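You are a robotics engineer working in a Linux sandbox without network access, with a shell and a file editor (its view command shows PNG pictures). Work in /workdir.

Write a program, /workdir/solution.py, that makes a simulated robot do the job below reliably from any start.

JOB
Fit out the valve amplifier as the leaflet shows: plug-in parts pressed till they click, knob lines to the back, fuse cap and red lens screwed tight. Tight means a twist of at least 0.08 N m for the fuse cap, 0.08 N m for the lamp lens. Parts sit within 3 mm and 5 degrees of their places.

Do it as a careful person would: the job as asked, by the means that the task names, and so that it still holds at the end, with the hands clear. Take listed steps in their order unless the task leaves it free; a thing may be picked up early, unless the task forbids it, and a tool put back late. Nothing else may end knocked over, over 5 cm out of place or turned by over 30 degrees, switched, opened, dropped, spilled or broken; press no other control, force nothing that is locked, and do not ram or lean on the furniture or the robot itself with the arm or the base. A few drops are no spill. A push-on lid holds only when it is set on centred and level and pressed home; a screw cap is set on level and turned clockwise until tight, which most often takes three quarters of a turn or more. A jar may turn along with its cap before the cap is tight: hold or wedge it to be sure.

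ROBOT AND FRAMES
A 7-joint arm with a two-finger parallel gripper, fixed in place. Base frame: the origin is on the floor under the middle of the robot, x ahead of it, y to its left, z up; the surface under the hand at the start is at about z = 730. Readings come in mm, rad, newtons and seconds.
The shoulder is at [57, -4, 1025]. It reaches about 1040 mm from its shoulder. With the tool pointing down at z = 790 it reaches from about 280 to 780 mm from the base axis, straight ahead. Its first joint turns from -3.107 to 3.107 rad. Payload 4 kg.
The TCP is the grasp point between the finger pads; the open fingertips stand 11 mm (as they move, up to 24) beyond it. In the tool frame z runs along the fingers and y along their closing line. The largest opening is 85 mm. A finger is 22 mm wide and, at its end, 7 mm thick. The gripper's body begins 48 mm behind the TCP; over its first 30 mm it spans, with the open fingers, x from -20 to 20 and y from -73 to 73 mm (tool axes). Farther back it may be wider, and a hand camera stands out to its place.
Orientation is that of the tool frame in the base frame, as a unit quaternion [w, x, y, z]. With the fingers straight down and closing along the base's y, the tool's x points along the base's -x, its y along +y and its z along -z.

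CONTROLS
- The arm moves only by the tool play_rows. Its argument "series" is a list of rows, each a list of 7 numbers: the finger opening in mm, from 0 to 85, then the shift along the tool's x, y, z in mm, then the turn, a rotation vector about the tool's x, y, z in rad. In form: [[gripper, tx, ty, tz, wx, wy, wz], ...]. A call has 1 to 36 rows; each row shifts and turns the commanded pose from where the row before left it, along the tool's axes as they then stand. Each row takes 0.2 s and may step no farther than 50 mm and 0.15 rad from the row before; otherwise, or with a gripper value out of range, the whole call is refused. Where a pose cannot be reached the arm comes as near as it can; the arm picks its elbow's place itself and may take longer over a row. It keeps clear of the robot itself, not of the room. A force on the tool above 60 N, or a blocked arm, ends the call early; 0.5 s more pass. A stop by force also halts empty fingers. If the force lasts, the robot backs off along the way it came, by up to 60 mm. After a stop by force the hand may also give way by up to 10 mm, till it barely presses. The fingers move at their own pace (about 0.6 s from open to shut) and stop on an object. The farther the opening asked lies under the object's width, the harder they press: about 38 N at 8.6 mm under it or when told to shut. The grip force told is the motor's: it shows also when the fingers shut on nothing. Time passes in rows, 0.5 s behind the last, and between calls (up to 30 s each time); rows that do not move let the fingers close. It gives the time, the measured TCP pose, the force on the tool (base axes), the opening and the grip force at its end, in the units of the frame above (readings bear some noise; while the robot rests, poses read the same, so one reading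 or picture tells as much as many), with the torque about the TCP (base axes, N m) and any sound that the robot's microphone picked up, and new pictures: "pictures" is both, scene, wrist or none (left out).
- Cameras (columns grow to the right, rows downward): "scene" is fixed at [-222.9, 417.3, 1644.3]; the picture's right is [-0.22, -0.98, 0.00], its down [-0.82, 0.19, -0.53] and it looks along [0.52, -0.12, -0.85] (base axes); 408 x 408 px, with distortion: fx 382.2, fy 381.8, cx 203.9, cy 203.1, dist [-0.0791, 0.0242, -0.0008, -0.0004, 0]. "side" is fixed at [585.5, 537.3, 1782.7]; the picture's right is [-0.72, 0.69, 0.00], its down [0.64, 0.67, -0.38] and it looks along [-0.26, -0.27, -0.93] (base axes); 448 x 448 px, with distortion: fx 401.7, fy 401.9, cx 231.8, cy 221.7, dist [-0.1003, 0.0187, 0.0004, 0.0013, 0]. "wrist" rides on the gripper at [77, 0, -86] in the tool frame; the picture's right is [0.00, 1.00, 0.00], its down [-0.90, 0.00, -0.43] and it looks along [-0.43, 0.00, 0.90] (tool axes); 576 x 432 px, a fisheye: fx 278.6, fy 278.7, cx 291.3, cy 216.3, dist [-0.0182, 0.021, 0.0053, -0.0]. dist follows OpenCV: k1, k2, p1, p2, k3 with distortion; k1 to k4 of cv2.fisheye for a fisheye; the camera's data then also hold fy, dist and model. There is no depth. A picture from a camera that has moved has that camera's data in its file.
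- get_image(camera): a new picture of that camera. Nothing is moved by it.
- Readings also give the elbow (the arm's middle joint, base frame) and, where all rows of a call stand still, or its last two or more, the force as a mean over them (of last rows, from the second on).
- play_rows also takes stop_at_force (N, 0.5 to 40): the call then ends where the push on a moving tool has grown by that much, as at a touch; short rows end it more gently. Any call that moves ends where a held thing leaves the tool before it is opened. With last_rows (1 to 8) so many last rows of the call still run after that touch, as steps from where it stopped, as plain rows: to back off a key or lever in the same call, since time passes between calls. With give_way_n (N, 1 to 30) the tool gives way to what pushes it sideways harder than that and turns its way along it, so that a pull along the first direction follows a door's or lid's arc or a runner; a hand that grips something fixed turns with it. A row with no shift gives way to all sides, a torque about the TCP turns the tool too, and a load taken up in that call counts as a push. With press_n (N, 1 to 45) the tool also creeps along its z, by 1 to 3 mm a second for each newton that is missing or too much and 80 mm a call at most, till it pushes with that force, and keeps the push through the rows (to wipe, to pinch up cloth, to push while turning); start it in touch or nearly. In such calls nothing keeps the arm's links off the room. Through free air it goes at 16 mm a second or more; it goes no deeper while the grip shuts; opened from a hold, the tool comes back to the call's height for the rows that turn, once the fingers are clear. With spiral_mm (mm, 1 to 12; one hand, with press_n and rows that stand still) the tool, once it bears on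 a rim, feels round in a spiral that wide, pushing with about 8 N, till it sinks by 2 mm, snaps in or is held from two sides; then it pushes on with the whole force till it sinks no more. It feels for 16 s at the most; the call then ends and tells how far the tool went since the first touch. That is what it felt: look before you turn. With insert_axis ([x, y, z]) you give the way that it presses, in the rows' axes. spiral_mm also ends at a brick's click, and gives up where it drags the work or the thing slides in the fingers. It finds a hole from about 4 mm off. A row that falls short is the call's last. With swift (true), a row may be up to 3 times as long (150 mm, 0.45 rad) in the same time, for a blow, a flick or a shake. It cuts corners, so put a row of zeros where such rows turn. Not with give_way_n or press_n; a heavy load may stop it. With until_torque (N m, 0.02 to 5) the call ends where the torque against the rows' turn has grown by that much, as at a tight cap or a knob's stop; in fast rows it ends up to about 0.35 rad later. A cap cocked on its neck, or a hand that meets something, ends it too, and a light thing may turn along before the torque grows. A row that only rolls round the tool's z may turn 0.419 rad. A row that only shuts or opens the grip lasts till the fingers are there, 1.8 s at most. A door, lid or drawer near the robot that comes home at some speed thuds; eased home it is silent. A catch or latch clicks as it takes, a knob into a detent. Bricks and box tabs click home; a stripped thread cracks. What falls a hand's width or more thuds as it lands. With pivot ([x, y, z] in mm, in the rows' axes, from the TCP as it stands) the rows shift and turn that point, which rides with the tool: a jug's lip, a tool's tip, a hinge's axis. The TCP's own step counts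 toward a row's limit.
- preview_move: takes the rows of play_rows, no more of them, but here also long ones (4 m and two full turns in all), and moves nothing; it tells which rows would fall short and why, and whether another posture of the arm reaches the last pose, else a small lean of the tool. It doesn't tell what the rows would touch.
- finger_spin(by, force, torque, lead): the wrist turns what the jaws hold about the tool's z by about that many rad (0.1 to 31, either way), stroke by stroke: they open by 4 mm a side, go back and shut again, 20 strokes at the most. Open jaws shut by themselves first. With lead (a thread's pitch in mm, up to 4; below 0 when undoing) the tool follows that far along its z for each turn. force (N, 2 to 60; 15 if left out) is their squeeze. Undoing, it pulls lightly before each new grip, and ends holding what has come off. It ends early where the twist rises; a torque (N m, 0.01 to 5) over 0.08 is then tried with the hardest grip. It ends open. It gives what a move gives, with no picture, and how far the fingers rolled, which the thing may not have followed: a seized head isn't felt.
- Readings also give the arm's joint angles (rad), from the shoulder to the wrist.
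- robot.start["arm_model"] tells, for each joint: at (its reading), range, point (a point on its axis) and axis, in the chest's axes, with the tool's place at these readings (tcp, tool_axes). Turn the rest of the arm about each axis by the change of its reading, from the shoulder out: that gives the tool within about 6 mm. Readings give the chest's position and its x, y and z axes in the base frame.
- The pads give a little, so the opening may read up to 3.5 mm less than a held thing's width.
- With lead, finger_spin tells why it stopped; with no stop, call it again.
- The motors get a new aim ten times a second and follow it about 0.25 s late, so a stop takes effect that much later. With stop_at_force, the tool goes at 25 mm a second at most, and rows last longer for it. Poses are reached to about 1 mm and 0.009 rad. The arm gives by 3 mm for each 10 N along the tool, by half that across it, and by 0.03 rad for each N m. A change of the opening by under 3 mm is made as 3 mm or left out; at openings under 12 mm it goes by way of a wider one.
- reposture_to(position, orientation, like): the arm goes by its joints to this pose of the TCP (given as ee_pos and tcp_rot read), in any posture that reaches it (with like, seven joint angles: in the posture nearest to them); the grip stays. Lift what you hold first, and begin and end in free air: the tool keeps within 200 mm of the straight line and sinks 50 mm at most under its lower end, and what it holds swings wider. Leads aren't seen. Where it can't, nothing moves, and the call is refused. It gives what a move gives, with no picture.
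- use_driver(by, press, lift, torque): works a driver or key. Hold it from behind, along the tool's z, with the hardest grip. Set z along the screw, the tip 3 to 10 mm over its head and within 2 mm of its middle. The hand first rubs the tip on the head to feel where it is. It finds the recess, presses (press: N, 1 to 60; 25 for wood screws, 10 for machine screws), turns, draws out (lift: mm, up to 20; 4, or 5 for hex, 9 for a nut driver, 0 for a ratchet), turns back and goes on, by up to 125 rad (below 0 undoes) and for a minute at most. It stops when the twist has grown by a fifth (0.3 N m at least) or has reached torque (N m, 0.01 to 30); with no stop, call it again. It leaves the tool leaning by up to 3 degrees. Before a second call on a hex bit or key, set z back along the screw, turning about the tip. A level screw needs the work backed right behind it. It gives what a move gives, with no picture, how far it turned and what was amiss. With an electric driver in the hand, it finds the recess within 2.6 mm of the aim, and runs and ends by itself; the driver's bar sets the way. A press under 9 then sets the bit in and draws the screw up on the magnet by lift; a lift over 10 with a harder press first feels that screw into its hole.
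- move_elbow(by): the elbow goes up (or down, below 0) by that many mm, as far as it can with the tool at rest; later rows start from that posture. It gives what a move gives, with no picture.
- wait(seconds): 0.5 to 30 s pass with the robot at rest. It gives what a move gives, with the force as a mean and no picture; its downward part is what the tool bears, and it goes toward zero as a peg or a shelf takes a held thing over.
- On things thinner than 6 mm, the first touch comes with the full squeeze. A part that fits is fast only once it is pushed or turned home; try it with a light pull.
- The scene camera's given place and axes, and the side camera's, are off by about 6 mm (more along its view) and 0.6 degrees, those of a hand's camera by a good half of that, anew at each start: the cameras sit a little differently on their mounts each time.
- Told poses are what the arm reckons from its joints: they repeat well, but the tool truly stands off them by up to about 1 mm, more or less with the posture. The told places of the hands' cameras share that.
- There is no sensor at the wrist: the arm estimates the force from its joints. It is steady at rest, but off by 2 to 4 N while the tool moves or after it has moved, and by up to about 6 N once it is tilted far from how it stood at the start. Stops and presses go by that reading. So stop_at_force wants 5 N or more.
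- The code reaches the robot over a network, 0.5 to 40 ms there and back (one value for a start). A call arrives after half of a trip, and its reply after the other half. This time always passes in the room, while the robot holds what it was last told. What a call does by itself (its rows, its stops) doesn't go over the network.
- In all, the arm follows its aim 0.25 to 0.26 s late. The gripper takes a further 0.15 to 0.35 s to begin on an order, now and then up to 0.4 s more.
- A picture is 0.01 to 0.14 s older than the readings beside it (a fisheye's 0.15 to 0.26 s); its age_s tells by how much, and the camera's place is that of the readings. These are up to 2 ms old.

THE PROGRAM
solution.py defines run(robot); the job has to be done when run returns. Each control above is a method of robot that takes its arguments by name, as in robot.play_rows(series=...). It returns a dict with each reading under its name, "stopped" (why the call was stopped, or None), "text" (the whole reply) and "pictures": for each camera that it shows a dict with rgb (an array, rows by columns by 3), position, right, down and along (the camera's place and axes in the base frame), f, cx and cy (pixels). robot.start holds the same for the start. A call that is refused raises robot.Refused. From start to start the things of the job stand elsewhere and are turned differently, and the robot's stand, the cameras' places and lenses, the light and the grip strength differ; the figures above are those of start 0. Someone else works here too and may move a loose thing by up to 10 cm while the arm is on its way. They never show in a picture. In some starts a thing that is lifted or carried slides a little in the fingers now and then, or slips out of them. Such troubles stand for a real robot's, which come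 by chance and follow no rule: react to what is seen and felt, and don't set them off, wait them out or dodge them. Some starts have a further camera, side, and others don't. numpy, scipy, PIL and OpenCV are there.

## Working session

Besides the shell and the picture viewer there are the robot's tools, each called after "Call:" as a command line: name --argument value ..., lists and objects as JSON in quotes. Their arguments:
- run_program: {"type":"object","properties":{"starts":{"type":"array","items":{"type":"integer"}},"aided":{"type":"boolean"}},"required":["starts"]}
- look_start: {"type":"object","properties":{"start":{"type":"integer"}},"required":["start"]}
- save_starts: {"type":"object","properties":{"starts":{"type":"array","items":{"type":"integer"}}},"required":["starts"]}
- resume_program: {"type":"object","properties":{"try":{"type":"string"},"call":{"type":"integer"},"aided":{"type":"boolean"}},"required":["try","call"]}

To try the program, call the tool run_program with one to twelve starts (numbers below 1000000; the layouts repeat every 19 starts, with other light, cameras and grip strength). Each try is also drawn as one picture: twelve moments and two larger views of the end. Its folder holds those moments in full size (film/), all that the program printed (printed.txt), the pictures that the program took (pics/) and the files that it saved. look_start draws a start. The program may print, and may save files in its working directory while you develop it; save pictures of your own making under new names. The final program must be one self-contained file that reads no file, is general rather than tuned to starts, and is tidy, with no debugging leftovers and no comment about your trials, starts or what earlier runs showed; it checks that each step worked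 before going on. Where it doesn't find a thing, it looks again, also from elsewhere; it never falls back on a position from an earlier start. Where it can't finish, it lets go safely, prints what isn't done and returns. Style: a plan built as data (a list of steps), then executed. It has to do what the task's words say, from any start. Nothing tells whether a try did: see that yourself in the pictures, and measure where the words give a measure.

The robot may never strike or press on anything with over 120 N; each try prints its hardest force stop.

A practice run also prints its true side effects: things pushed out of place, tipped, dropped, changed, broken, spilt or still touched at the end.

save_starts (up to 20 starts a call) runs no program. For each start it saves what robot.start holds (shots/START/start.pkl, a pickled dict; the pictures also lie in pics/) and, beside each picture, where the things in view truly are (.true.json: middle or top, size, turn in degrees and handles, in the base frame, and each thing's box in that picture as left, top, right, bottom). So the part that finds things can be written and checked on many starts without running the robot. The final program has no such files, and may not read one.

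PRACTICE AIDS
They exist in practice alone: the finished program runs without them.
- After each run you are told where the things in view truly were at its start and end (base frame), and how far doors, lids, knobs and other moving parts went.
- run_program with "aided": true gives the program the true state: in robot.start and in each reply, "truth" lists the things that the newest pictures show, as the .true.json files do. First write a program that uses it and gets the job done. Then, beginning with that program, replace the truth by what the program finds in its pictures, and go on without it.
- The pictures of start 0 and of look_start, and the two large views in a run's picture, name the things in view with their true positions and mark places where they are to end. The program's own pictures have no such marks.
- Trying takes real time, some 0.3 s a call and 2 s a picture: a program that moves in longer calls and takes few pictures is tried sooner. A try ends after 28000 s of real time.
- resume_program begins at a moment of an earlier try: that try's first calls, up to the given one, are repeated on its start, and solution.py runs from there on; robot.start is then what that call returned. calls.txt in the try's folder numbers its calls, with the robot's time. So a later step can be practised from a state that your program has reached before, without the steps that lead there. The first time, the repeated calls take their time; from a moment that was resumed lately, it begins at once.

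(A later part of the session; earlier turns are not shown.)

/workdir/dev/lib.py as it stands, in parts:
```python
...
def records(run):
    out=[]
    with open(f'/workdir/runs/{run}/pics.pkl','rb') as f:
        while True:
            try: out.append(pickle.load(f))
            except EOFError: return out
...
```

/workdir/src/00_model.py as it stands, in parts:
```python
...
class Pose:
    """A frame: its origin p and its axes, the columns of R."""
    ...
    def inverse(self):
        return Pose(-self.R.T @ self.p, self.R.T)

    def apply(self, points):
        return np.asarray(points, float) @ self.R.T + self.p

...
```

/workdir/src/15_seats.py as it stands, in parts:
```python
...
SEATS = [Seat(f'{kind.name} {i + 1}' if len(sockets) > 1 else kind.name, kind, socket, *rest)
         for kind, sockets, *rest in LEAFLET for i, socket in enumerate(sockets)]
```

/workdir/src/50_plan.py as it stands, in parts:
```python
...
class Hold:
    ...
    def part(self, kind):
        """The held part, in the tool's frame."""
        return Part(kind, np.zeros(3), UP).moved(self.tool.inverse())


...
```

Call:
run_program --starts '[0,1,4,12]' --aided true

```text
start 0: the program ran to its end; ended at 2050 s after 974 calls; force stops 0; side effects: none; picture: runs/022_start0/film.png
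truly, at the start (base frame, mm): fuse middle [68.0, 486.0, 758.0], turned -45.0 degrees; small valve middle [222.0, 307.0, 752.0], turned 103.0 degrees; valve shield middle [614.0, 277.0, 756.0], turned -85.0 degrees; small valve middle [126.0, 329.0, 749.0], turned -78.0 degrees; valve shield middle [334.0, 190.0, 756.0], turned 142.0 degrees; small valve middle [189.0, 400.0, 752.0], turned -46.0 degrees; valve shield middle [439.0, 35.0, 756.0], turned 133.0 degrees; power valve middle [334.0, 640.0, 758.0], turned -61.0 degrees; power valve middle [274.0, 491.0, 758.0], turned 109.0 degrees; rectifier valve middle [266.0, 678.0, 762.0], turned 27.0 degrees; smoothing capacitor middle [650.0, 220.0, 760.0], turned -116.0 degrees; smoothing capacitor middle [748.0, 135.0, 747.0], turned -142.0 degrees; pilot lamp middle [136.0, 377.0, 748.0], turned 11.0 degrees; fuse cap middle [590.0, 67.0, 753.0], turned -45.0 degrees; lamp lens middle [593.0, -67.0, 742.0], turned 31.0 degrees; control knob middle [464.0, 99.0, 751.0], turned -20.0 degrees
truly, at the end (base frame, mm): small valve middle [310.0, 449.0, 823.0], turned -164.0 degrees; valve shield middle [310.0, 449.0, 826.0], turned -139.0 degrees; small valve middle [381.0, 379.0, 823.0], turned -179.0 degrees; valve shield middle [346.0, 414.0, 826.0], turned -157.0 degrees; small valve middle [345.0, 414.0, 823.0], turned -2.0 degrees; valve shield middle [381.0, 379.0, 826.0], turned -141.0 degrees; power valve middle [424.0, 336.0, 841.0], turned -63.0 degrees; power valve middle [463.0, 296.0, 841.0], turned -64.0 degrees; rectifier valve middle [483.0, 362.0, 849.0], turned -149.0 degrees; smoothing capacitor middle [443.0, 401.0, 821.0], turned -94.0 degrees; smoothing capacitor middle [407.0, 438.0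, 821.0], turned -28.0 degrees; fuse cap middle [489.0, 251.0, 818.0], turned -28.0 degrees; lamp lens middle [445.0, 216.0, 813.0], turned 170.0 degrees; control knob middle [337.0, 335.0, 805.0], turned -45.0 degrees; control knob middle [408.0, 264.0, 805.0], turned -44.0 degrees; control knob middle [302.0, 370.0, 805.0], turned -45.0 degrees
troubles 3

start 1: the program ran to its end; ended at 1884 s after 952 calls; force stops 0; side effects: none; picture: runs/022_start1/film.png
truly, at the start (base frame, mm): fuse middle [174.0, 521.0, 758.0], turned -45.0 degrees; small valve middle [72.0, 519.0, 740.0], turned -174.0 degrees; valve shield middle [713.0, 329.0, 756.0], turned -53.0 degrees; small valve middle [101.0, 626.0, 741.0], turned 128.0 degrees; valve shield middle [680.0, 289.0, 756.0], turned -115.0 degrees; small valve middle [312.0, 732.0, 752.0], turned 66.0 degrees; valve shield middle [742.0, -60.0, 744.0], turned -52.0 degrees; power valve middle [391.0, 712.0, 758.0], turned 93.0 degrees; power valve middle [325.0, 559.0, 790.0], turned -45.0 degrees; rectifier valve middle [346.0, 641.0, 799.0], turned -45.0 degrees; smoothing capacitor middle [651.0, 230.0, 760.0], turned 149.0 degrees; smoothing capacitor middle [814.0, 274.0, 760.0], turned -152.0 degrees; pilot lamp middle [372.0, 521.0, 748.0], turned -85.0 degrees; fuse cap middle [723.0, 98.0, 753.0], turned -57.0 degrees; lamp lens middle [643.0, 57.0, 754.0], turned -70.0 degrees; control knob middle [570.0, 135.0, 751.0], turned -20.0 degrees
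truly, at the end (base frame, mm): small valve middle [452.0, 449.0, 823.0], turned 114.0 degrees; valve shield middle [416.0, 485.0, 826.0], turned 170.0 degrees; small valve middle [486.0, 414.0, 823.0], turned -122.0 degrees; valve shield middle [452.0, 449.0, 826.0], turned -132.0 degrees; small valve middle [416.0, 485.0, 823.0], turned 130.0 degrees; valve shield middle [487.0, 414.0, 826.0], turned 177.0 degrees; power valve middle [530.0, 371.0, 841.0], turned 34.0 degrees; power valve middle [569.0, 332.0, 841.0], turned 91.0 degrees; rectifier valve middle [589.0, 397.0, 849.0], turned 15.0 degrees; smoothing capacitor middle [549.0, 437.0, 821.0], turned -73.0 degrees; smoothing capacitor middle [513.0, 473.0, 820.0], turned -111.0 degrees; fuse cap middle [595.0, 287.0, 818.0], turned -40.0 degrees; lamp lens middle [551.0, 251.0, 813.0], turned -15.0 degrees; control knob middle [408.0, 405.0, 805.0], turned -45.0 degrees; control knob middle [373.0, 441.0, 805.0], turned -45.0 degrees; control knob middle [514.0, 299.0, 805.0], turned -45.0 degrees
troubles 2

start 4: the program ran to its end; ended at 1833 s after 864 calls; force stops 0; side effects: none; picture: runs/022_start4/film.png
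truly, at the start (base frame, mm): fuse middle [442.0, 495.0, 758.0], turned -90.0 degrees; small valve middle [582.0, 570.0, 740.0], turned 91.0 degrees; valve shield middle [631.0, -50.0, 756.0], turned 2.0 degrees; small valve middle [742.0, 471.0, 752.0], turned -61.0 degrees; valve shield middle [702.0, -130.0, 756.0], turned 69.0 degrees; small valve middle [475.0, 614.0, 741.0], turned -90.0 degrees; valve shield middle [560.0, -181.0, 756.0], turned 76.0 degrees; power valve middle [575.0, 500.0, 790.0], turned -90.0 degrees; power valve middle [602.0, 354.0, 758.0], turned 9.0 degrees; rectifier valve middle [648.0, 458.0, 799.0], turned -90.0 degrees; smoothing capacitor middle [628.0, -119.0, 760.0], turned -83.0 degrees; smoothing capacitor middle [656.0, -195.0, 759.0], turned 159.0 degrees; pilot lamp middle [390.0, 409.0, 748.0], turned -108.0 degrees; fuse cap middle [515.0, -170.0, 753.0], turned -90.0 degrees; lamp lens middle [448.0, -170.0, 757.0], turned -90.0 degrees; control knob middle [448.0, -58.0, 751.0], turned -65.0 degrees
truly, at the end (base frame, mm): small valve middle [586.0, 248.0, 823.0], turned -23.0 degrees; valve shield middle [587.0, 248.0, 826.0], turned -63.0 degrees; small valve middle [587.0, 198.0, 823.0], turned 165.0 degrees; valve shield middle [587.0, 298.0, 826.0], turned 170.0 degrees; small valve middle [586.0, 298.0, 823.0], turned 173.0 degrees; valve shield middle [587.0, 198.0, 826.0], turned -174.0 degrees; power valve middle [587.0, 138.0, 840.0], turned 90.0 degrees; power valve middle [586.0, 82.0, 841.0], turned -135.0 degrees; rectifier valve middle [647.0, 114.0, 849.0], turned 0.0 degrees; smoothing capacitor middle [647.0, 170.0, 821.0], turned -93.0 degrees; smoothing capacitor middle [647.0, 222.0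, 820.0], turned -47.0 degrees; pilot lamp middle [517.0, 38.0, 808.0], turned -45.0 degrees; fuse cap middle [573.0, 32.0, 818.0], turned 106.0 degrees; lamp lens middle [517.0, 38.0, 813.0], turned 31.0 degrees; control knob middle [525.0, 248.0, 805.0], turned -90.0 degrees; control knob middle [525.0, 298.0, 805.0], turned -89.0 degrees
troubles 1

start 12: the program ran to its end; ended at 1783 s after 890 calls; force stops 0; side effects: none; picture: runs/022_start12/film.png
truly, at the start (base frame, mm): small valve middle [192.0, 603.0, 741.0], turned 9.0 degrees; valve shield middle [700.0, 191.0, 774.0], turned -45.0 degrees; small valve middle [481.0, 656.0, 753.0], turned 32.0 degrees; valve shield middle [756.0, 161.0, 756.0], turned -95.0 degrees; small valve middle [308.0, 355.0, 752.0], turned 67.0 degrees; valve shield middle [798.0, -58.0, 744.0], turned -71.0 degrees; power valve middle [261.0, 700.0, 746.0], turned -51.0 degrees; power valve middle [360.0, 523.0, 790.0], turned -45.0 degrees; rectifier valve middle [408.0, 677.0, 762.0], turned -7.0 degrees; smoothing capacitor middle [730.0, 274.0, 760.0], turned 141.0 degrees; smoothing capacitor middle [906.0, 198.0, 760.0], turned 142.0 degrees; pilot lamp middle [150.0, 481.0, 748.0], turned -126.0 degrees; fuse cap middle [732.0, 67.0, 753.0], turned -45.0 degrees; lamp lens middle [690.0, -2.0, 754.0], turned 50.0 degrees; control knob middle [605.0, 99.0, 751.0], turned -20.0 degrees; control knob middle [645.0, 60.0, 751.0], turned -85.0 degrees
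truly, at the end (base frame, mm): small valve middle [522.0, 379.0, 823.0], turned 120.0 degrees; valve shield middle [522.0, 379.0, 826.0], turned -90.0 degrees; small valve middle [451.0, 450.0, 823.0], turned 112.0 degrees; valve shield middle [452.0, 449.0, 826.0], turned 162.0 degrees; small valve middle [487.0, 414.0, 823.0], turned -120.0 degrees; valve shield middle [487.0, 414.0, 826.0], turned -68.0 degrees; power valve middle [564.0, 336.0, 841.0], turned 5.0 degrees; power valve middle [604.0, 297.0, 840.0], turned 91.0 degrees; rectifier valve middle [624.0, 362.0, 849.0], turned -148.0 degrees; smoothing capacitor middle [585.0, 401.0, 821.0], turned -115.0 degrees; smoothing capacitor middle [548.0, 438.0, 821.0], turned -30.0 degrees; pilot lamp middle [586.0, 216.0, 808.0], turned -27.0 degrees; fuse cap middle [630.0, 251.0, 818.0], turned -29.0 degrees; lamp lens middle [586.0, 216.0, 813.0], turned 30.0 degrees; control knob middle [514.0, 299.0, 805.0], turned -46.0 degrees; control knob middle [549.0, 264.0, 805.0], turned -45.0 degrees
troubles 1
```

```bash
cd /workdir && python dev/summ.py 022; grep -h "LINE" runs/022_start*/log.txt | tr '\n' ' ' | head -c 3000; ls runs/022_start0
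```

```text
022_start0 | rectifier: HOLD [-3.2, 0.1, 3.3] t1/6.8 | power 2: FREE power valve [-182.7    6.3  758. ] az 79 tilt 92.0 sc 1 | power 2: NOTE stroke [-182.7  -58.2  775.2] [ 0. 82.  0.] | power 2: the hand cannot get at the part | small 2: there is no free way | small 2: SEATED [0.5, -1.3, 0.6] t5 | small 3: there is no free way | END real 1177 cpu 100
022_start1 | power 1: the part is no longer where it was | small 2: there is no free way | small 3: SEATED [-1.0, -1.5, 0.9] t4 | END real 1088 cpu 85
022_start4 | power 2: FREE power valve [-184.6   16.5  758. ] az 86 tilt 92.0 sc 1 | power 2: NOTE stroke [-184.6   81.   775.2] [  -0. -102.   -0.] | power 2: the hand cannot get at the part | END real 1065 cpu 84
022_start12 | rectifier: HOLD [-1.2, 0.8, 1.3] t0/5.4 | small 3: HOLD [-2.3, 0.2, 3.9] t3/0.1 | shield 3: the part seems to have been moved | pilot lamp: HOLD [0.0, -0.3, -0.0] t5/0.0 | END real 997 cpu 77
  LINE -1.7 s 0.73   LINE 0.6 s 0.75   LINE_UP 1.7   LINE -0.3 s 0.56   LINE_UP 0.0   LINE 3.2 s 0.69   LINE -0.0 s 0.69   LINE_UP -3.2   LINE 0.3 s 0.49   LINE_UP 0.0   LINE -2.1 s 0.73   LINE 1.2 s 0.70   LINE_UP 2.1   LINE 1.7 s 0.66   LINE -0.4 s 0.64   LINE_UP -1.7   LINE -2.7 s 0.64   LINE 0.2 s 0.70   LINE_UP 2.7   LINE 0.7 s 0.67   LINE_UP 0.0   LINE 2.4 s 0.66   LINE -0.4 s 0.65   LINE_UP -2.4   LINE -1.8 s 0.60   LINE -0.4 s 0.57   LINE_UP 1.8   LINE 0.2 s 0.56   LINE_UP 0.0   LINE 0.5 s 0.47   LINE_UP 0.0   LINE 2.1 s 0.56   LINE 0.2 s 0.55   LINE_UP -2.1   LINE 0.8 s 0.47   LINE_UP 0.0   LINE 1.3 s 0.43   LINE_UP 0.0   LINE 1.9 s 0.47   LINE -0.4 s 0.41   LINE_UP -1.9   LINE -0.3 s 0.58   LINE_UP 0.0   LINE -0.5 s 0.54   LINE_UP 0.0   LINE 0.2 s 0.46   LINE_UP 0.0   LINE -0.7 s 0.45   LINE_UP 0.0   LINE 3.1 s 0.63   LINE -0.0 s 0.59   LINE_UP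 -3.1   LINE -1.0 s 0.48   LINE_UP 0.0   LINE -0.5 s 0.60   LINE_UP 0.0   LINE 0.7 s 0.57   LINE_UP 0.0   LINE -1.8 s 0.51   LINE 0.5 s 0.51   LINE_UP 1.8   LINE -1.1 s 0.54   LINE_UP 0.0   LINE -0.7 s 0.69   LINE_UP 0.0   LINE -0.9 s 0.67   LINE_UP 0.0   LINE -0.5 s 0.67   LINE_UP 0.0   LINE -0.9 s 0.59   LINE_UP 0.0   LINE 2.0 s 0.73   LINE 0.7 s 0.69   LINE_UP -2.0   LINE 0.3 s 0.52   LINE_UP 0.0   LINE -0.3 s 0.82   LINE_UP 0.0   LINE -0.3 s 0.66   LINE_UP 0.0   LINE 13.7 s 0.74   LINE -0.0 s 0.63   LINE_UP -13.7   LINE -0.2 s 0.48   LINE_UP 0.0   LINE 19.5 s 0.72   LINE 0.1 s 0.51   LINE_UP -19.5   LINE 0.0 s 0.51   LINE_UP 0.0   LINE 1.6 s 0.73   LINE -0.4 s 0.73   LINE_UP -1.6   LINE -0.3 s 0.70   LINE_UP 0.0 calls.txt
film
film.png
log.txt
pics
pics.pkl
printed.txt
solution.py
```

View /workdir/runs/022_start0/film.png

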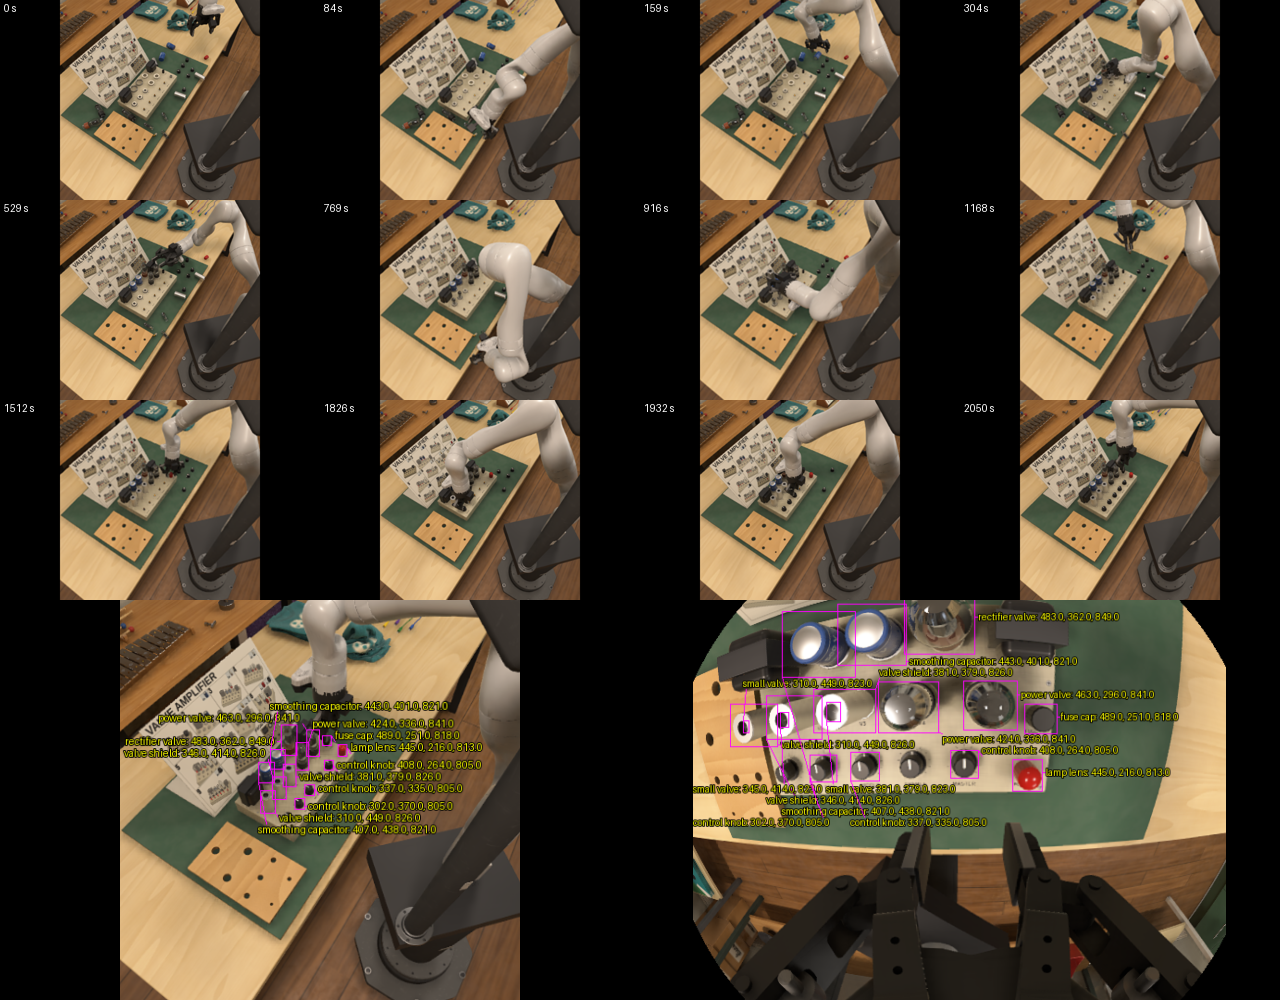

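```bash
cd /workdir && export OMP_NUM_THREADS=1 && cat > dev/final.py <<'E'
"""Last known truth of each seat in aided runs."""
exec(open('/workdir/dev/lib.py').read())
for d in sorted(glob.glob('/workdir/runs/%s_start*'%sys.argv[1]),key=lambda d:int(d.split('start')[1])):
    R=records(d.split('/')[-1]); last={}; hist=collections.defaultdict(list)
    for r in R:
        kit=Pose(*r['kit']); ky=math.degrees(math.atan2(kit.R[1,0],kit.R[0,0]))
        for t in r['truth'] or []:
            k=kit.inverse().apply(t['centre'])
            for s in SEATS:
                if t['name'].endswith(s.kind.name) and np.linalg.norm(k-s.part.middle)<8:
                    last[s.name]=(k-s.part.middle,t['tilt'],t['yaw']-ky); hist[s.name].append(t['tilt'])
    print(d.split('/')[-1],len(last),' | '.join('%s %s t%s%s (max %s)'%(n,e.round(1),t,' y%.0f'%y if 'knob' in n else '',max(hist[n])) for n,(e,t,y) in last.items() if t>1 or max(hist[n])>2 or np.abs(e).max()>1.7 or ('knob' in n and abs(y)>2)))
E
python dev/final.py 022; python dev/final.py 019;  grep -n -A45 "== small valve 2" runs/022_start0/log.txt | cut -c1-170
```

```text
022_start0 18 small valve 2 [-0.2  0.9  0.6] t1 (max 5) | small valve 3 [0.  1.5 0.6] t1 (max 3)
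022_start1 18 small valve 3 [-1.7 -0.8  0.9] t2 (max 4)
022_start4 17 small valve 1 [-0.6 -0.4  0.8] t2 (max 2)
022_start12 17 pilot lamp [-0.1 -0.7  1.2] t0 (max 3)
019_start0 0 
019_start1 0 
019_start4 0 
019_start5 17 small valve 3 [ 0.2 -0.4  0.6] t2 (max 3)
019_start10 17 small valve 1 [0.2 0.5 1.8] t1 (max 3) | control knob 4 [0.1 0.3 0.3] t0 y4 (max 0)
019_start11 0 
019_start12 15 small valve 2 [-0.3  0.6  0.5] t2 (max 5) | control knob 4 [-0.  -1.2 -0. ] t0 y3 (max 0)
019_start14 18 control knob 2 [0.5 0.5 0. ] t0 y3 (max 0)
019_start15 0 
019_start18 0 
311:== small valve 2 real 332 cpu 54
312-    586 play n1  [-132.9  -15.6  882.7] F [-1.6  0.7 -3.9] gap 84.8  
313-    592 repo n0  [-143.2  -80.2  863.5] F [-2.2  1.1 -0.8] gap 84.8  
314-    594 repo n0  [-150.  -124.5  849.3] F [-0.2 -0.8 -0.6] gap 84.8  
315-    596 repo n0  [-153.6 -129.   859.8] F [ 0.6 -1.2 -1.9] gap 84.8  
316-    599 repo n0  [-342.8 -108.1  835.5] F [ 0.6 -1.  -1.8] gap 84.8  
317-    602 repo n0  [-216.1 -188.   826.5] F [ 0.   0.7 -3. ] gap 84.8  
318-    604 repo n0  [-219.3 -187.8  813.1] F [-1.  -0.3 -2.1] gap 84.8  
319-  INSPECT small valve [-179.  -117.7  752.6] az 88 tilt 90.0 sc 0.97 | true (array([ 0.3,  0.5, -0.5]), 90)
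320-  MOVE (90, -1) cost 2.9 open 26 39 held at [ 0.5  0.  18.3] to small valve [-252.   -72.   765.6] az -120 tilt 90.0 sc 0.00 hand az -120
321-    610 play n1  [-219.3 -188.5  812.8] F [-0.8 -1.3 -2.7] gap 25.9  
322-    615 repo n0  [-198.4 -153.9  842.8] F [-0.5 -1.2 -2.1] gap 25.9  
323-    618 repo n0  [-178.8 -118.7  824.7] F [-0.8  0.1 -1.4] gap 25.9  
324-    620 play n4 stop_at_force=12 [-179.3 -117.7  784.5] F [-0.3 -0.9 -1.8] gap 25.9  
325-    622 play n4 stop_at_force=10 [-178.7 -118.7  771.1] F [-0.3 -0.5 -0.7] gap 25.9  
326-    622 play n1 stop_at_force=10 [-179.  -117.8  770.9] F [-0.8 -1.6 -0.1] gap 25.9  
327-    624 play n1  [-178.9 -117.7  771. ] F [-0.6 -1.1 -0.1] gap 20.8  
328-    625 play n6  [-178.8 -118.2  831.3] F [ 0.  -0.6 -1.7] gap 20.8  
329-  HOLD true-believed (tool) [-0.1  0.7 -0.1] tilt 91 / 90.3
330-    631 repo n0  [-232.   -88.   829.7] F [-0.1 -0.8 -1.2] gap 20.8  
331-    634 repo n0  [-251.7  -71.9  807.6] F [-0.3 -0.4 -1.4] gap 20.8  
332-    635 play n1 stop_at_force=12 [-251.5  -71.8  798.4] F [-0.4 -0.2  0.6] gap 20.8  
333-    636 play n4 stop_at_force=10 [-251.9  -71.2  784.6] F [ 0.3 -2.6  1. ] gap 20.8  
334-    637 play n1 stop_at_force=10 [-251.8  -71.3  784.6] F [-1.  -0.9  1.5] gap 20.8  
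335-    638 play n1  [-251.6  -71.5  783.3] F [ 0.  -2.3 -0.1] gap 39.7  
336-    639 play n3  [-252.   -71.5  807.7] F [-0.5 -0.6 -1.3] gap 39.7  
337-    640 play n1  [-252.2  -71.2  807.9] F [-0.6 -0.6 -1.2] gap 85.1  
338-    644 repo n0  [-244.5 -120.   846. ] F [ 1.1 -2.8 -1.1] gap 85.1  
339-    648 repo n0  [-238.3 -145.4  833.7] F [-1.6  0.2 -2.4] gap 85.1  
340-    652 repo n0  [-355.3  -62.2  838. ] F [ 0.8  0.5 -1.1] gap 85.1  
341-    655 repo n0  [-202.3  -83.5  853.2] F [-0.1 -1.  -0.9] gap 85.1  
342-  INSPECT small valve [-251.2  -71.9  765.6] az -121 tilt 90.0 sc 0.81 | true (array([ 0.4,  1.5, -0.5]), 90)
343-  MOVE (30, 1) cost 3.3 open 39 39 held at [-6.7  0.  13.7] to small valve [-78.    2.  822.5] az 0 tilt 0.0 sc 0.00 hand az -30
344-    657 play n1  [-202.3  -83.6  853.2] F [ 0.7 -1.3 -0.1] gap 39.7  
345-    658 repo n0  [-201.7  -89.8  882.1] F [ 0.  -0.3 -1.1] gap 39.7  
346-    662 repo n0  [-366.2   -8.3  834. ] F [-0.5 -1.  -1.2] gap 39.7  
347-    666 repo n0  [-251.1  -84.3  835.1] F [-3.4  0.1 -2.7] gap 39.7  
348-   REFUSED reposture_to [1.76, 0.82, -0.19, 2.01, -1.7, -1.08, 0.31] [1.94, 0.99, 0.0, 1.85, -1.85, -1.11, 0.34]
349-  TROUBLE in take there is no free way
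350-    667 play n1  [-251.1  -84.3  835.1] F [-3.4  0.1 -2.7] gap 85.1  
351-    672 repo n0  [-253.2 -137.   842.5] F [-1.8 -1.3 -2.2] gap 85.1  
352-    676 repo n0  [-450.9    7.1  892.1] F [ 0.5 -1.6 -1.7] gap 85.1  
353-    680 repo n0  [-212.1  -68.5  858.9] F [1.3 0.1 1.2] gap 85.1  
354-  INSPECT small valve [-251.   -71.3  765.6] az -121 tilt 90.0 sc 0.84 | true (array([ 0.2,  0.9, -0.5]), 90)
355-  MOVE (42, 1) cost 3.5 open 39 39 held at [-5.1  0.  17.4] to small valve [-78.    2.  822.5] az 0 tilt 0.0 sc 0.00 hand az -60
356-    682 play n1  [-212.6  -68.6  858.8] F [1.4 0.1 1.3] gap 39.7  
```

Call:
run_program --starts '[72,75,59,60]' --aided true

```text
start 72: the program ran to its end; ended at 2014 s after 993 calls; force stops 0; side effects: none; picture: runs/023_start72/film.png
truly, at the start (base frame, mm): small valve middle [164.0, 371.0, 752.0], turned -64.0 degrees; valve shield middle [662.0, 262.0, 756.0], turned -160.0 degrees; small valve middle [293.0, 254.0, 752.0], turned 26.0 degrees; valve shield middle [556.0, 185.0, 756.0], turned -164.0 degrees; small valve middle [4.0, 534.0, 740.0], turned 134.0 degrees; valve shield middle [629.0, 100.0, 756.0], turned -140.0 degrees; power valve middle [117.0, 756.0, 746.0], turned -55.0 degrees; power valve middle [260.0, 678.0, 758.0], turned -170.0 degrees; rectifier valve middle [240.0, 605.0, 799.0], turned -45.0 degrees; smoothing capacitor middle [620.0, 231.0, 769.0], turned -45.0 degrees; smoothing capacitor middle [886.0, 165.0, 748.0], turned -1.0 degrees; pilot lamp middle [242.0, 265.0, 748.0], turned 148.0 degrees; fuse cap middle [590.0, 67.0, 753.0], turned -45.0 degrees; lamp lens middle [585.0, -45.0, 741.0], turned -10.0 degrees; control knob middle [464.0, 99.0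, 751.0], turned -20.0 degrees; control knob middle [503.0, 60.0, 751.0], turned -85.0 degrees
truly, at the end (base frame, mm): small valve middle [310.0, 449.0, 823.0], turned -138.0 degrees; valve shield middle [381.0, 379.0, 826.0], turned 117.0 degrees; small valve middle [346.0, 414.0, 823.0], turned -90.0 degrees; valve shield middle [310.0, 449.0, 826.0], turned 153.0 degrees; small valve middle [381.0, 379.0, 823.0], turned -69.0 degrees; valve shield middle [346.0, 414.0, 826.0], turned -143.0 degrees; power valve middle [463.0, 295.0, 841.0], turned -71.0 degrees; power valve middle [423.0, 335.0, 841.0], turned -120.0 degrees; rectifier valve middle [483.0, 362.0, 849.0], turned -45.0 degrees; smoothing capacitor middle [443.0, 401.0, 820.0], turned 56.0 degrees; smoothing capacitor middle [406.0, 438.0, 820.0], turned -24.0 degrees; fuse cap middle [489.0, 251.0, 818.0], turned -28.0 degrees; lamp lens middle [445.0, 216.0, 813.0], turned 87.0 degrees; control knob middle [302.0, 370.0, 805.0], turned -45.0 degrees; control knob middle [266.0, 405.0, 805.0], turned -45.0 degrees; control knob middle [373.0, 299.0, 805.0], turned -45.0 degrees
troubles 6

start 75: the program ran to its end; ended at 10 s after 11 calls; force stops 0; side effects: none; picture: runs/023_start75/film.png
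truly, at the start (base frame, mm): small valve middle [332.0, 653.0, 752.0], turned -158.0 degrees; valve shield middle [559.0, 191.0, 774.0], turned -45.0 degrees; small valve middle [216.0, 360.0, 752.0], turned 112.0 degrees; valve shield middle [597.0, 152.0, 774.0], turned -45.0 degrees; small valve middle [228.0, 700.0, 754.0], turned -22.0 degrees; valve shield middle [473.0, 15.0, 756.0], turned -162.0 degrees; power valve middle [82.0, 670.0, 746.0], turned -30.0 degrees; power valve middle [159.0, 584.0, 790.0], turned -70.0 degrees; rectifier valve middle [240.0, 605.0, 799.0], turned -45.0 degrees; smoothing capacitor middle [601.0, 228.0, 760.0], turned 66.0 degrees; smoothing capacitor middle [767.0, 204.0, 759.0], turned -135.0 degrees; pilot lamp middle [281.0, 290.0, 748.0], turned -146.0 degrees; fuse cap middle [632.0, 60.0, 753.0], turned -50.0 degrees; lamp lens middle [543.0, 20.0, 757.0], turned -45.0 degrees; control knob middle [464.0, 99.0, 751.0], turned -20.0 degrees; control knob middle [518.0, 51.0, 751.0], turned -142.0 degrees
truly, at the end (base frame, mm): small valve middle [332.0, 653.0, 752.0], turned -158.0 degrees; valve shield middle [559.0, 191.0, 774.0], turned -45.0 degrees; small valve middle [216.0, 360.0, 752.0], turned 112.0 degrees; valve shield middle [597.0, 152.0, 774.0], turned -45.0 degrees; small valve middle [228.0, 700.0, 754.0], turned -22.0 degrees; valve shield middle [473.0, 15.0, 756.0], turned -162.0 degrees; power valve middle [82.0, 670.0, 746.0], turned -30.0 degrees; power valve middle [159.0, 584.0, 790.0], turned -70.0 degrees; rectifier valve middle [240.0, 605.0, 799.0], turned -45.0 degrees; smoothing capacitor middle [601.0, 228.0, 760.0], turned 66.0 degrees; smoothing capacitor middle [767.0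, 204.0, 759.0], turned -135.0 degrees; pilot lamp middle [281.0, 290.0, 748.0], turned -146.0 degrees; fuse cap middle [632.0, 60.0, 753.0], turned -50.0 degrees; lamp lens middle [543.0, 20.0, 757.0], turned -45.0 degrees; control knob middle [464.0, 99.0, 751.0], turned -20.0 degrees; control knob middle [518.0, 51.0, 751.0], turned -142.0 degrees
Stopped at finding the kit: the amplifier was not found. Not done: finding the kit, finding the parts, fitting capacitor 1, fitting capacitor 2, fitting rectifier valve, fitting power valve 1, fitting power valve 2, fitting small valve 1, fitting small valve 2, fitting small valve 3, fitting valve shield 1, fitting valve shield 2, fitting valve shield 3, fitting pilot lamp, fitting fuse, fitting lamp lens, fitting fuse cap, fitting control knob 1, fitting control knob 2, fitting control knob 3, fitting control knob 4, fitting control knob 5.
troubles 1

start 59: the program ran to its end; ended at 1774 s after 868 calls; force stops 0; side effects: none; picture: runs/023_start59/film.png
truly, at the start (base frame, mm): fuse middle [210.0, 415.0, 758.0], turned -45.0 degrees; small valve middle [169.0, 372.0, 752.0], turned -104.0 degrees; valve shield middle [521.0, 96.0, 756.0], turned -110.0 degrees; small valve middle [238.0, 311.0, 752.0], turned 170.0 degrees; valve shield middle [833.0, 165.0, 756.0], turned -82.0 degrees; small valve middle [412.0, 132.0, 752.0], turned 103.0 degrees; valve shield middle [759.0, 60.0, 756.0], turned -49.0 degrees; power valve middle [300.0, 513.0, 790.0], turned -45.0 degrees; power valve middle [475.0, 576.0, 758.0], turned -127.0 degrees; rectifier valve middle [382.0, 535.0, 799.0], turned -45.0 degrees; smoothing capacitor middle [743.0, 191.0, 760.0], turned 110.0 degrees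; smoothing capacitor middle [939.0, 73.0, 748.0], turned -155.0 degrees; pilot lamp middle [423.0, 580.0, 748.0], turned 3.0 degrees; fuse cap middle [766.0, -19.0, 753.0], turned -94.0 degrees; lamp lens middle [693.0, -89.0, 753.0], turned -132.0 degrees; control knob middle [605.0, 29.0, 751.0], turned -20.0 degrees
truly, at the end (base frame, mm): small valve middle [452.0, 378.0, 823.0], turned 142.0 degrees; valve shield middle [487.0, 343.0, 826.0], turned -142.0 degrees; small valve middle [487.0, 343.0, 823.0], turned -42.0 degrees; valve shield middle [523.0, 308.0, 826.0], turned -150.0 degrees; small valve middle [522.0, 307.0, 823.0], turned -134.0 degrees; valve shield middle [452.0, 379.0, 826.0], turned 157.0 degrees; power valve middle [605.0, 226.0, 840.0], turned -134.0 degrees; power valve middle [565.0, 265.0, 841.0], turned -123.0 degrees; rectifier valve middle [624.0, 291.0, 849.0], turned -92.0 degrees; smoothing capacitor middle [585.0, 331.0, 821.0], turned -47.0 degrees; smoothing capacitor middle [548.0, 367.0, 821.0], turned -80.0 degrees; pilot lamp middle [586.0, 145.0, 808.0], turned -63.0 degrees; fuse cap middle [630.0, 181.0, 818.0], turned -77.0 degrees; lamp lens middle [586.0, 145.0, 813.0], turned -128.0 degrees; control knob middle [443.0, 299.0, 805.0], turned -44.0 degrees; control knob middle [408.0, 335.0, 805.0], turned -44.0 degrees
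troubles 1

start 60: the program ran to its end; ended at 2215 s after 1127 calls; force stops 0; side effects: none; picture: runs/023_start60/film.png
truly, at the start (base frame, mm): fuse middle [210.0, 486.0, 758.0], turned -45.0 degrees; small valve middle [136.0, 486.0, 752.0], turned 26.0 degrees; valve shield middle [726.0, 269.0, 756.0], turned -63.0 degrees; small valve middle [283.0, 359.0, 752.0], turned -69.0 degrees; valve shield middle [739.0, 152.0, 774.0], turned -45.0 degrees; small valve middle [417.0, 251.0, 752.0], turned -72.0 degrees; valve shield middle [759.0, -140.0, 744.0], turned -52.0 degrees; power valve middle [407.0, 683.0, 758.0], turned -88.0 degrees; power valve middle [454.0, 633.0, 758.0], turned -72.0 degrees; rectifier valve middle [382.0, 605.0, 799.0], turned -45.0 degrees; smoothing capacitor middle [763.0, 205.0, 760.0], turned -27.0 degrees; smoothing capacitor middle [880.0, 229.0, 760.0], turned -134.0 degrees; pilot lamp middle [324.0, 349.0, 748.0], turned -115.0 degrees; fuse cap middle [755.0, 65.0, 753.0], turned -66.0 degrees; lamp lens middle [684.0, 20.0, 757.0], turned -45.0 degrees; control knob middle [605.0, 99.0, 751.0], turned -20.0 degrees
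truly, at the end (base frame, mm): small valve middle [523.0, 379.0, 823.0], turned -149.0 degrees; valve shield middle [452.0, 449.0, 826.0], turned -42.0 degrees; small valve middle [487.0, 414.0, 823.0], turned -121.0 degrees; valve shield middle [487.0, 414.0, 826.0], turned -89.0 degrees; small valve middle [451.0, 450.0, 823.0], turned 135.0 degrees; valve shield middle [522.0, 379.0, 826.0], turned -7.0 degrees; power valve middle [604.0, 297.0, 841.0], turned -101.0 degrees; power valve middle [564.0, 336.0, 841.0], turned -130.0 degrees; rectifier valve middle [624.0, 361.0, 849.0], turned -59.0 degrees; smoothing capacitor middle [585.0, 401.0, 821.0], turned 59.0 degrees; smoothing capacitor middle [548.0, 438.0, 821.0], turned -74.0 degrees; pilot lamp middle [586.0, 216.0, 808.0], turned -33.0 degrees; fuse cap middle [630.0, 251.0, 818.0], turned -50.0 degrees; lamp lens middle [586.0, 216.0, 813.0], turned 78.0 degrees; control knob middle [479.0, 335.0, 805.0], turned -45.0 degrees; control knob middle [549.0, 264.0, 805.0], turned -44.0 degrees
troubles 6
```

```bash
cd /workdir && export OMP_NUM_THREADS=1; python dev/summ.py 023; python dev/final.py 023
```

```text
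023_start59 | capacitor 1: HOLD [0.5, -0.2, -2.2] t0/9.1 | capacitor 2: HOLD [-2.8, -0.7, -0.5] t0/6.1 | small 1: there is no free way | shield 3: HOLD [-0.5, -0.7, 5.1] t90/100.0 | pilot lamp: HOLD [-0.0, 0.2, -0.6] t8/0.1 | lamp lens: HOLD [0.4, -0.4, -0.5] t92/84.7 | END real 873 cpu 72
023_start60 | capacitor 1: HOLD [-1.3, -0.4, -1.2] t0/4.1 | shield 1: heard: thud | shield 1: the arm stopped on its way: the held thing left the tool; the commanded pos | pilot lamp: PRESS_TOP False | pilot lamp: the part did not get fast | pilot lamp: HOLD [1.5, -0.5, 0.5] t10/0.3 | pilot lamp: PRESS_TOP False | pilot lamp: the part did not get fast | pilot lamp: HOLD [0.6, -0.6, 0.7] t8/0.1 | pilot lamp: PRESS_TOP False | pilot lamp: the part did not get fast | pilot lamp: PRESS_TOP False | pilot lamp: the part did not get fast | knob 4: the knob's line does not show | knob 4: heard: pop | END real 1126 cpu 86
023_start72 | capacitor 2: the arm stopped on its way: the held thing left the tool; the commanded pos | small 3: there is no free way | small 3: there is no free way | small 3: there is no free way | shield 3: the part seems to have been moved | pilot lamp: there is no free way | END real 950 cpu 99
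023_start75 | : the amplifier was not found | END real 17 cpu 10
023_start59 17 pilot lamp [-0.4  0.3  1. ] t0 (max 5)
023_start60 18 pilot lamp [0.5 0.3 0.6] t0 (max 4) | control knob 4 [ 0.2  0.8 -0.4] t0 y-9 (max 0)
023_start72 18 power valve 1 [-0.2 -0.7  0.3] t2 (max 3) | pilot lamp [-0.4  0.8  1.3] t0 (max 4)Traceback (most recent call last):
  File "/workdir/dev/final.py", line 4, in <module>
    R=records(d.split('/')[-1]); last={}; hist=collections.defaultdict(list)
  File "<string>", line 41, in records
FileNotFoundError: [Errno 2] No such file or directory: '/workdir/runs/023_start75/pics.pkl'
```

```bash
cd /workdir && cat runs/023_start75/log.txt | cut -c1-200; cat runs/023_start75/calls.txt | cut -c1-200; ls runs/023_start75/pics; grep -n -A400 "== control knob 4" runs/023_start60/log.txt | cut -c1-170 | grep -v "repo n0" | head -80
```

```text
   REFUSED play_rows [1.66, 0.38, -0.01, 1.41, 0.0, 1.36, 1.47] 0
   REFUSED play_rows [1.66, 0.38, -0.01, 1.41, 0.0, 1.36, 1.47] 0
   REFUSED play_rows [1.66, 0.38, -0.01, 1.41, 0.0, 1.36, 1.47] 0
   REFUSED play_rows [1.66, 0.38, -0.01, 1.41, 0.0, 1.36, 1.47] 0
  TROUBLE in find_kit the amplifier was not found
   REFUSED play_rows [1.66, 0.38, -0.01, 1.41, 0.0, 1.36, 1.47] 0
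END real 17 cpu 10
1 0.0 s get_image
2 1.8 s get_image
3 1.9 s get_image
4 1.9 s get_image
5 6.9 s get_image
6 8.5 s get_image
000_scene.json
000_scene.png
000_side.json
000_side.png
000_wrist.json
000_wrist.png
001_scene.json
001_scene.png
002_scene.json
002_scene.png
003_side.json
003_side.png
004_wrist.json
004_wrist.png
005_side.json
005_side.png
007_wrist.json
007_wrist.png
1047:== control knob 4 real 1016 cpu 82
1048-    2016 play n1  [-27.  -60.3 855.6] F [2.8 1.4 0.3] gap 85.2  
1054-  INSPECT control knob [ 285.3 -136.6  751.5] az 0 tilt 0.0 sc 1.37 line 45.0 | true (array([-0.7,  0.4, -0.9]), 0)
1055-  MOVE (0, 1) cost 2.2 open 38 38 held at [ 0.   0.  19.8] to control knob [ 22. -60. 805.] az 0 tilt 0.0 sc 0.00 line 90.0 hand az -180
1056-    2032 play n1  [ 239.6 -193.4  802.9] F [ 2.7  2.  -1.5] gap 37.6  
1060-    2040 play n2 stop_at_force=12 [ 285.8 -136.6  785.7] F [ 2.9  1.8 -0.8] gap 37.6  
1061-    2041 play n4 stop_at_force=10 [ 284.3 -136.3  770.7] F [2.4 0.9 0.5] gap 37.6  
1062-    2042 play n1 stop_at_force=10 [ 285.1 -136.8  771.9] F [2.3 1.1 0.2] gap 37.6  
1063-    2043 play n1  [ 285.9 -137.2  772. ] F [3.1 1.4 0. ] gap 20.0  
1064-    2044 play n3  [ 284.6 -136.1  795.5] F [3.5 0.3 0. ] gap 20.0  
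1065-  HOLD true-believed (tool) [-0.2 -0.   0.1] tilt 1 / 0.3
1070-  HOLD true-believed (tool) [-0.2 -0.2  0.1] tilt 0 / 0.2
1071-    2052 play n3 stop_at_force=10 [ 22. -59. 839.] F [2.5 1.6 0.3] gap 20.0  
1072-    2052 play n1 stop_at_force=10 [ 21.7 -60.6 840. ] F [ 2.9  1.6 -1. ] gap 20.0  
1073-  LINE 5.2 s 0.61
1074-    2053 play n1  [ 21.7 -60.5 840.2] F [2.7 1.9 0.1] gap 20.0  
1075-  LINE -0.2 s 0.60
1076-  LINE_UP -5.2
1077-    2063 play n10 press_n=18 [ 22.8 -59.3 825.3] F [2.9 1.6 1.5] gap 20.0 stopped in row 10: it sank and bears again, or is held from two sides; the commanded pose i
1078-  HOLD true-believed (tool) [ 0.3 -0.6  0.9] tilt 0 / 0.9
1079-  LINE 50.7 s 0.51
1080-    2065 play n8  [ 23.3 -59.2 825.2] F [3.1 1.2 0.4] gap 20.0  
1081-  LINE -35.3 s 0.59
1082-    2067 play n6  [ 22.9 -58.9 825.1] F [1.9 1.  0.5] gap 19.6  
1083-  LINE -14.3 s 0.23
1084-  TROUBLE in line_up the knob's line does not show
1085-    2068 play n4  [ 23.4 -58.7 848.6] F [ 2.3  0.4 -1.6] gap 19.6  heard: pop
1086-    2069 play n4  [ 23.3 -58.7 848.6] F [ 2.3  0.2 -1.5] gap 19.6  
1090-    2078 play n1 stop_at_force=12 [-240.5 -119.7  799. ] F [2.2 1.1 1.1] gap 19.6  
1091-    2079 play n4 stop_at_force=10 [-239.8 -120.5  784.5] F [2.4 1.8 1.3] gap 19.6  
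1092-    2080 play n1 stop_at_force=10 [-239.  -119.7  784.6] F [1.7 1.3 0.6] gap 19.6  
1093-    2081 play n1  [-240.3 -120.   784.5] F [ 1.6  1.5 -0.2] gap 37.6  
1094-    2082 play n3  [-239.6 -119.6  814.3] F [ 1.8 -0.1 -0.9] gap 37.6  
1095-    2083 play n1  [-239.7 -119.7  814.3] F [ 1.8 -0.3 -1. ] gap 84.8  
1102-  INSPECT control knob [ 127.5 -148.3  751.5] az 0 tilt 0.0 sc 1.38 line -153.7 | true (array([-154.8,   89.1,   53.1]), 0)
1103-  MOVE (0, 1) cost 2.2 open 38 38 held at [ 0.   0.  19.8] to control knob [ 22. -60. 805.] az 0 tilt 0.0 sc 0.00 line 90.0 hand az -180
1104-    2106 play n1  [  88.  -206.6  805.9] F [ 2.5  1.  -1.3] gap 38.4  
1108-    2116 play n2 stop_at_force=12 [ 126.7 -149.   784.9] F [ 2.2  1.4 -0.2] gap 38.4  
1109-    2118 play n4 stop_at_force=10 [ 128.1 -148.3  771.2] F [2.8 1.7 1.2] gap 38.4  
1110-    2118 play n1 stop_at_force=10 [ 127.  -148.1  771.2] F [2.7 1.9 0.7] gap 38.4  
1111-    2120 play n1  [ 126.9 -148.   771.2] F [2.9 2.2 0.5] gap 19.6  
1112-    2121 play n3  [ 128.4 -148.5  795.6] F [1.9 1.1 0. ] gap 19.6  
1113-  HOLD true-believed (tool) [ -11.8 -179.1  -28.6] tilt 0 / 0.3
1117-  HOLD true-believed (tool) [-25.2  42.4  53.7] tilt 0 / 0.3
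1118-    2131 play n3 stop_at_force=12 [ 22.4 -60.3 846.6] F [2.6 1.5 0.8] gap 19.6  
1119-    2132 play n2 stop_at_force=10 [ 21.3 -59.9 839.8] F [ 2.4  0.7 -0.1] gap 19.6  
1120-    2133 play n1 stop_at_force=10 [ 22.4 -60.3 840.9] F [2.7 0.8 0.2] gap 19.6  
1121-  LINE -1.9 s 0.61
1122-    2133 play n1  [ 22.2 -60.2 840.8] F [2.5 1.9 0. ] gap 19.6  
1123-  LINE -0.2 s 0.62
1124-  LINE_UP 1.9
1125-    2145 play n10 press_n=18 [ 22.4 -58.7 824.8] F [3.1 1.5 0.4] gap 19.6 stopped in row 10: it sank and bears again, or is held from two sides; the commanded pose i
1126-  HOLD true-believed (tool) [-26.2  42.2   0.4] tilt 0 / 0.7
1127-  LINE 0.8 s 0.64
1128-  LINE_UP 0.0
1129-    2147 play n1  [ 22.4 -58.9 824.7] F [ 2.7  0.7 -0.6] gap 37.6  
1130-    2148 play n5  [ 22.2 -58.7 873.1] F [ 1.9  0.4 -1.9] gap 37.6  
1131-  SEATED control knob 4 (array([-49.3,   0.7,  -0.4]), 0, -45.0)
1132-== control knob 5 real 1093 cpu 85
1133-    2150 play n1  [ 22.5 -58.7 872.9] F [ 2.   0.5 -2.1] gap 84.8  
1141-  INSPECT control knob [-240.8 -119.8  764.5] az 0 tilt 0.0 sc 1.38 line 12.4 | true (array([-0. , -0.4, -0.9]), 0)
1142-  MOVE (0, 1) cost 2.2 open 38 38 held at [ 0.   0.  19.8] to control knob [ 72. -60. 805.] az 0 tilt 0.0 sc 0.00 line 90.0 hand az -180
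1143-    2176 play n1  [-216.5 -189.1  815.8] F [ 2.   0.4 -0.7] gap 38.0  
1146-    2184 play n2 stop_at_force=12 [-240.8 -119.7  798.7] F [0.3 0.5 0.5] gap 38.0  
1147-    2185 play n4 stop_at_force=10 [-241.1 -119.8  783.5] F [ 1.7  0.9 -0.6] gap 38.0  
1148-    2186 play n1 stop_at_force=10 [-240.1 -119.9  785. ] F [ 1.6  1.  -0.8] gap 38.0  
1149-    2187 play n1  [-240.9 -119.6  785. ] F [ 1.8  0.5 -1. ] gap 20.0  
1150-    2188 play n3  [-241.  -120.   808.8] F [ 1.9 -0.1 -0.9] gap 20.0  
1151-  HOLD true-believed (tool) [0.1 0.3 0.4] tilt 0 / 0.1
1156-  HOLD true-believed (tool) [ 0.1  0.1 -0.8] tilt 0 / 0.3
1157-    2198 play n3 stop_at_force=10 [ 72.1 -60.1 840.3] F [3.  1.9 0. ] gap 19.6  
1158-  LINE -12.6 s 0.50
1159-    2199 play n2  [ 71.9 -60.  840.7] F [3.2 0.5 0.1] gap 19.6  
1160-  LINE 1.3 s 0.63
1161-  LINE_UP 12.6
1162-    2208 play n10 press_n=18 [ 73.2 -60.4 824.2] F [2.2 1.2 1.8] gap 19.6 stopped in row 10: it sank and bears again, or is held from two sides; the commanded pose i
1163-  HOLD true-believed (tool) [ 0.2 -0.6 -0.2] tilt 0 / 1.3
1164-  LINE 0.2 s 0.56
1165-  LINE_UP 0.0
1166-    2210 play n1  [ 73.1 -60.5 824.1] F [1.9 1.8 0.8] gap 37.6  
```

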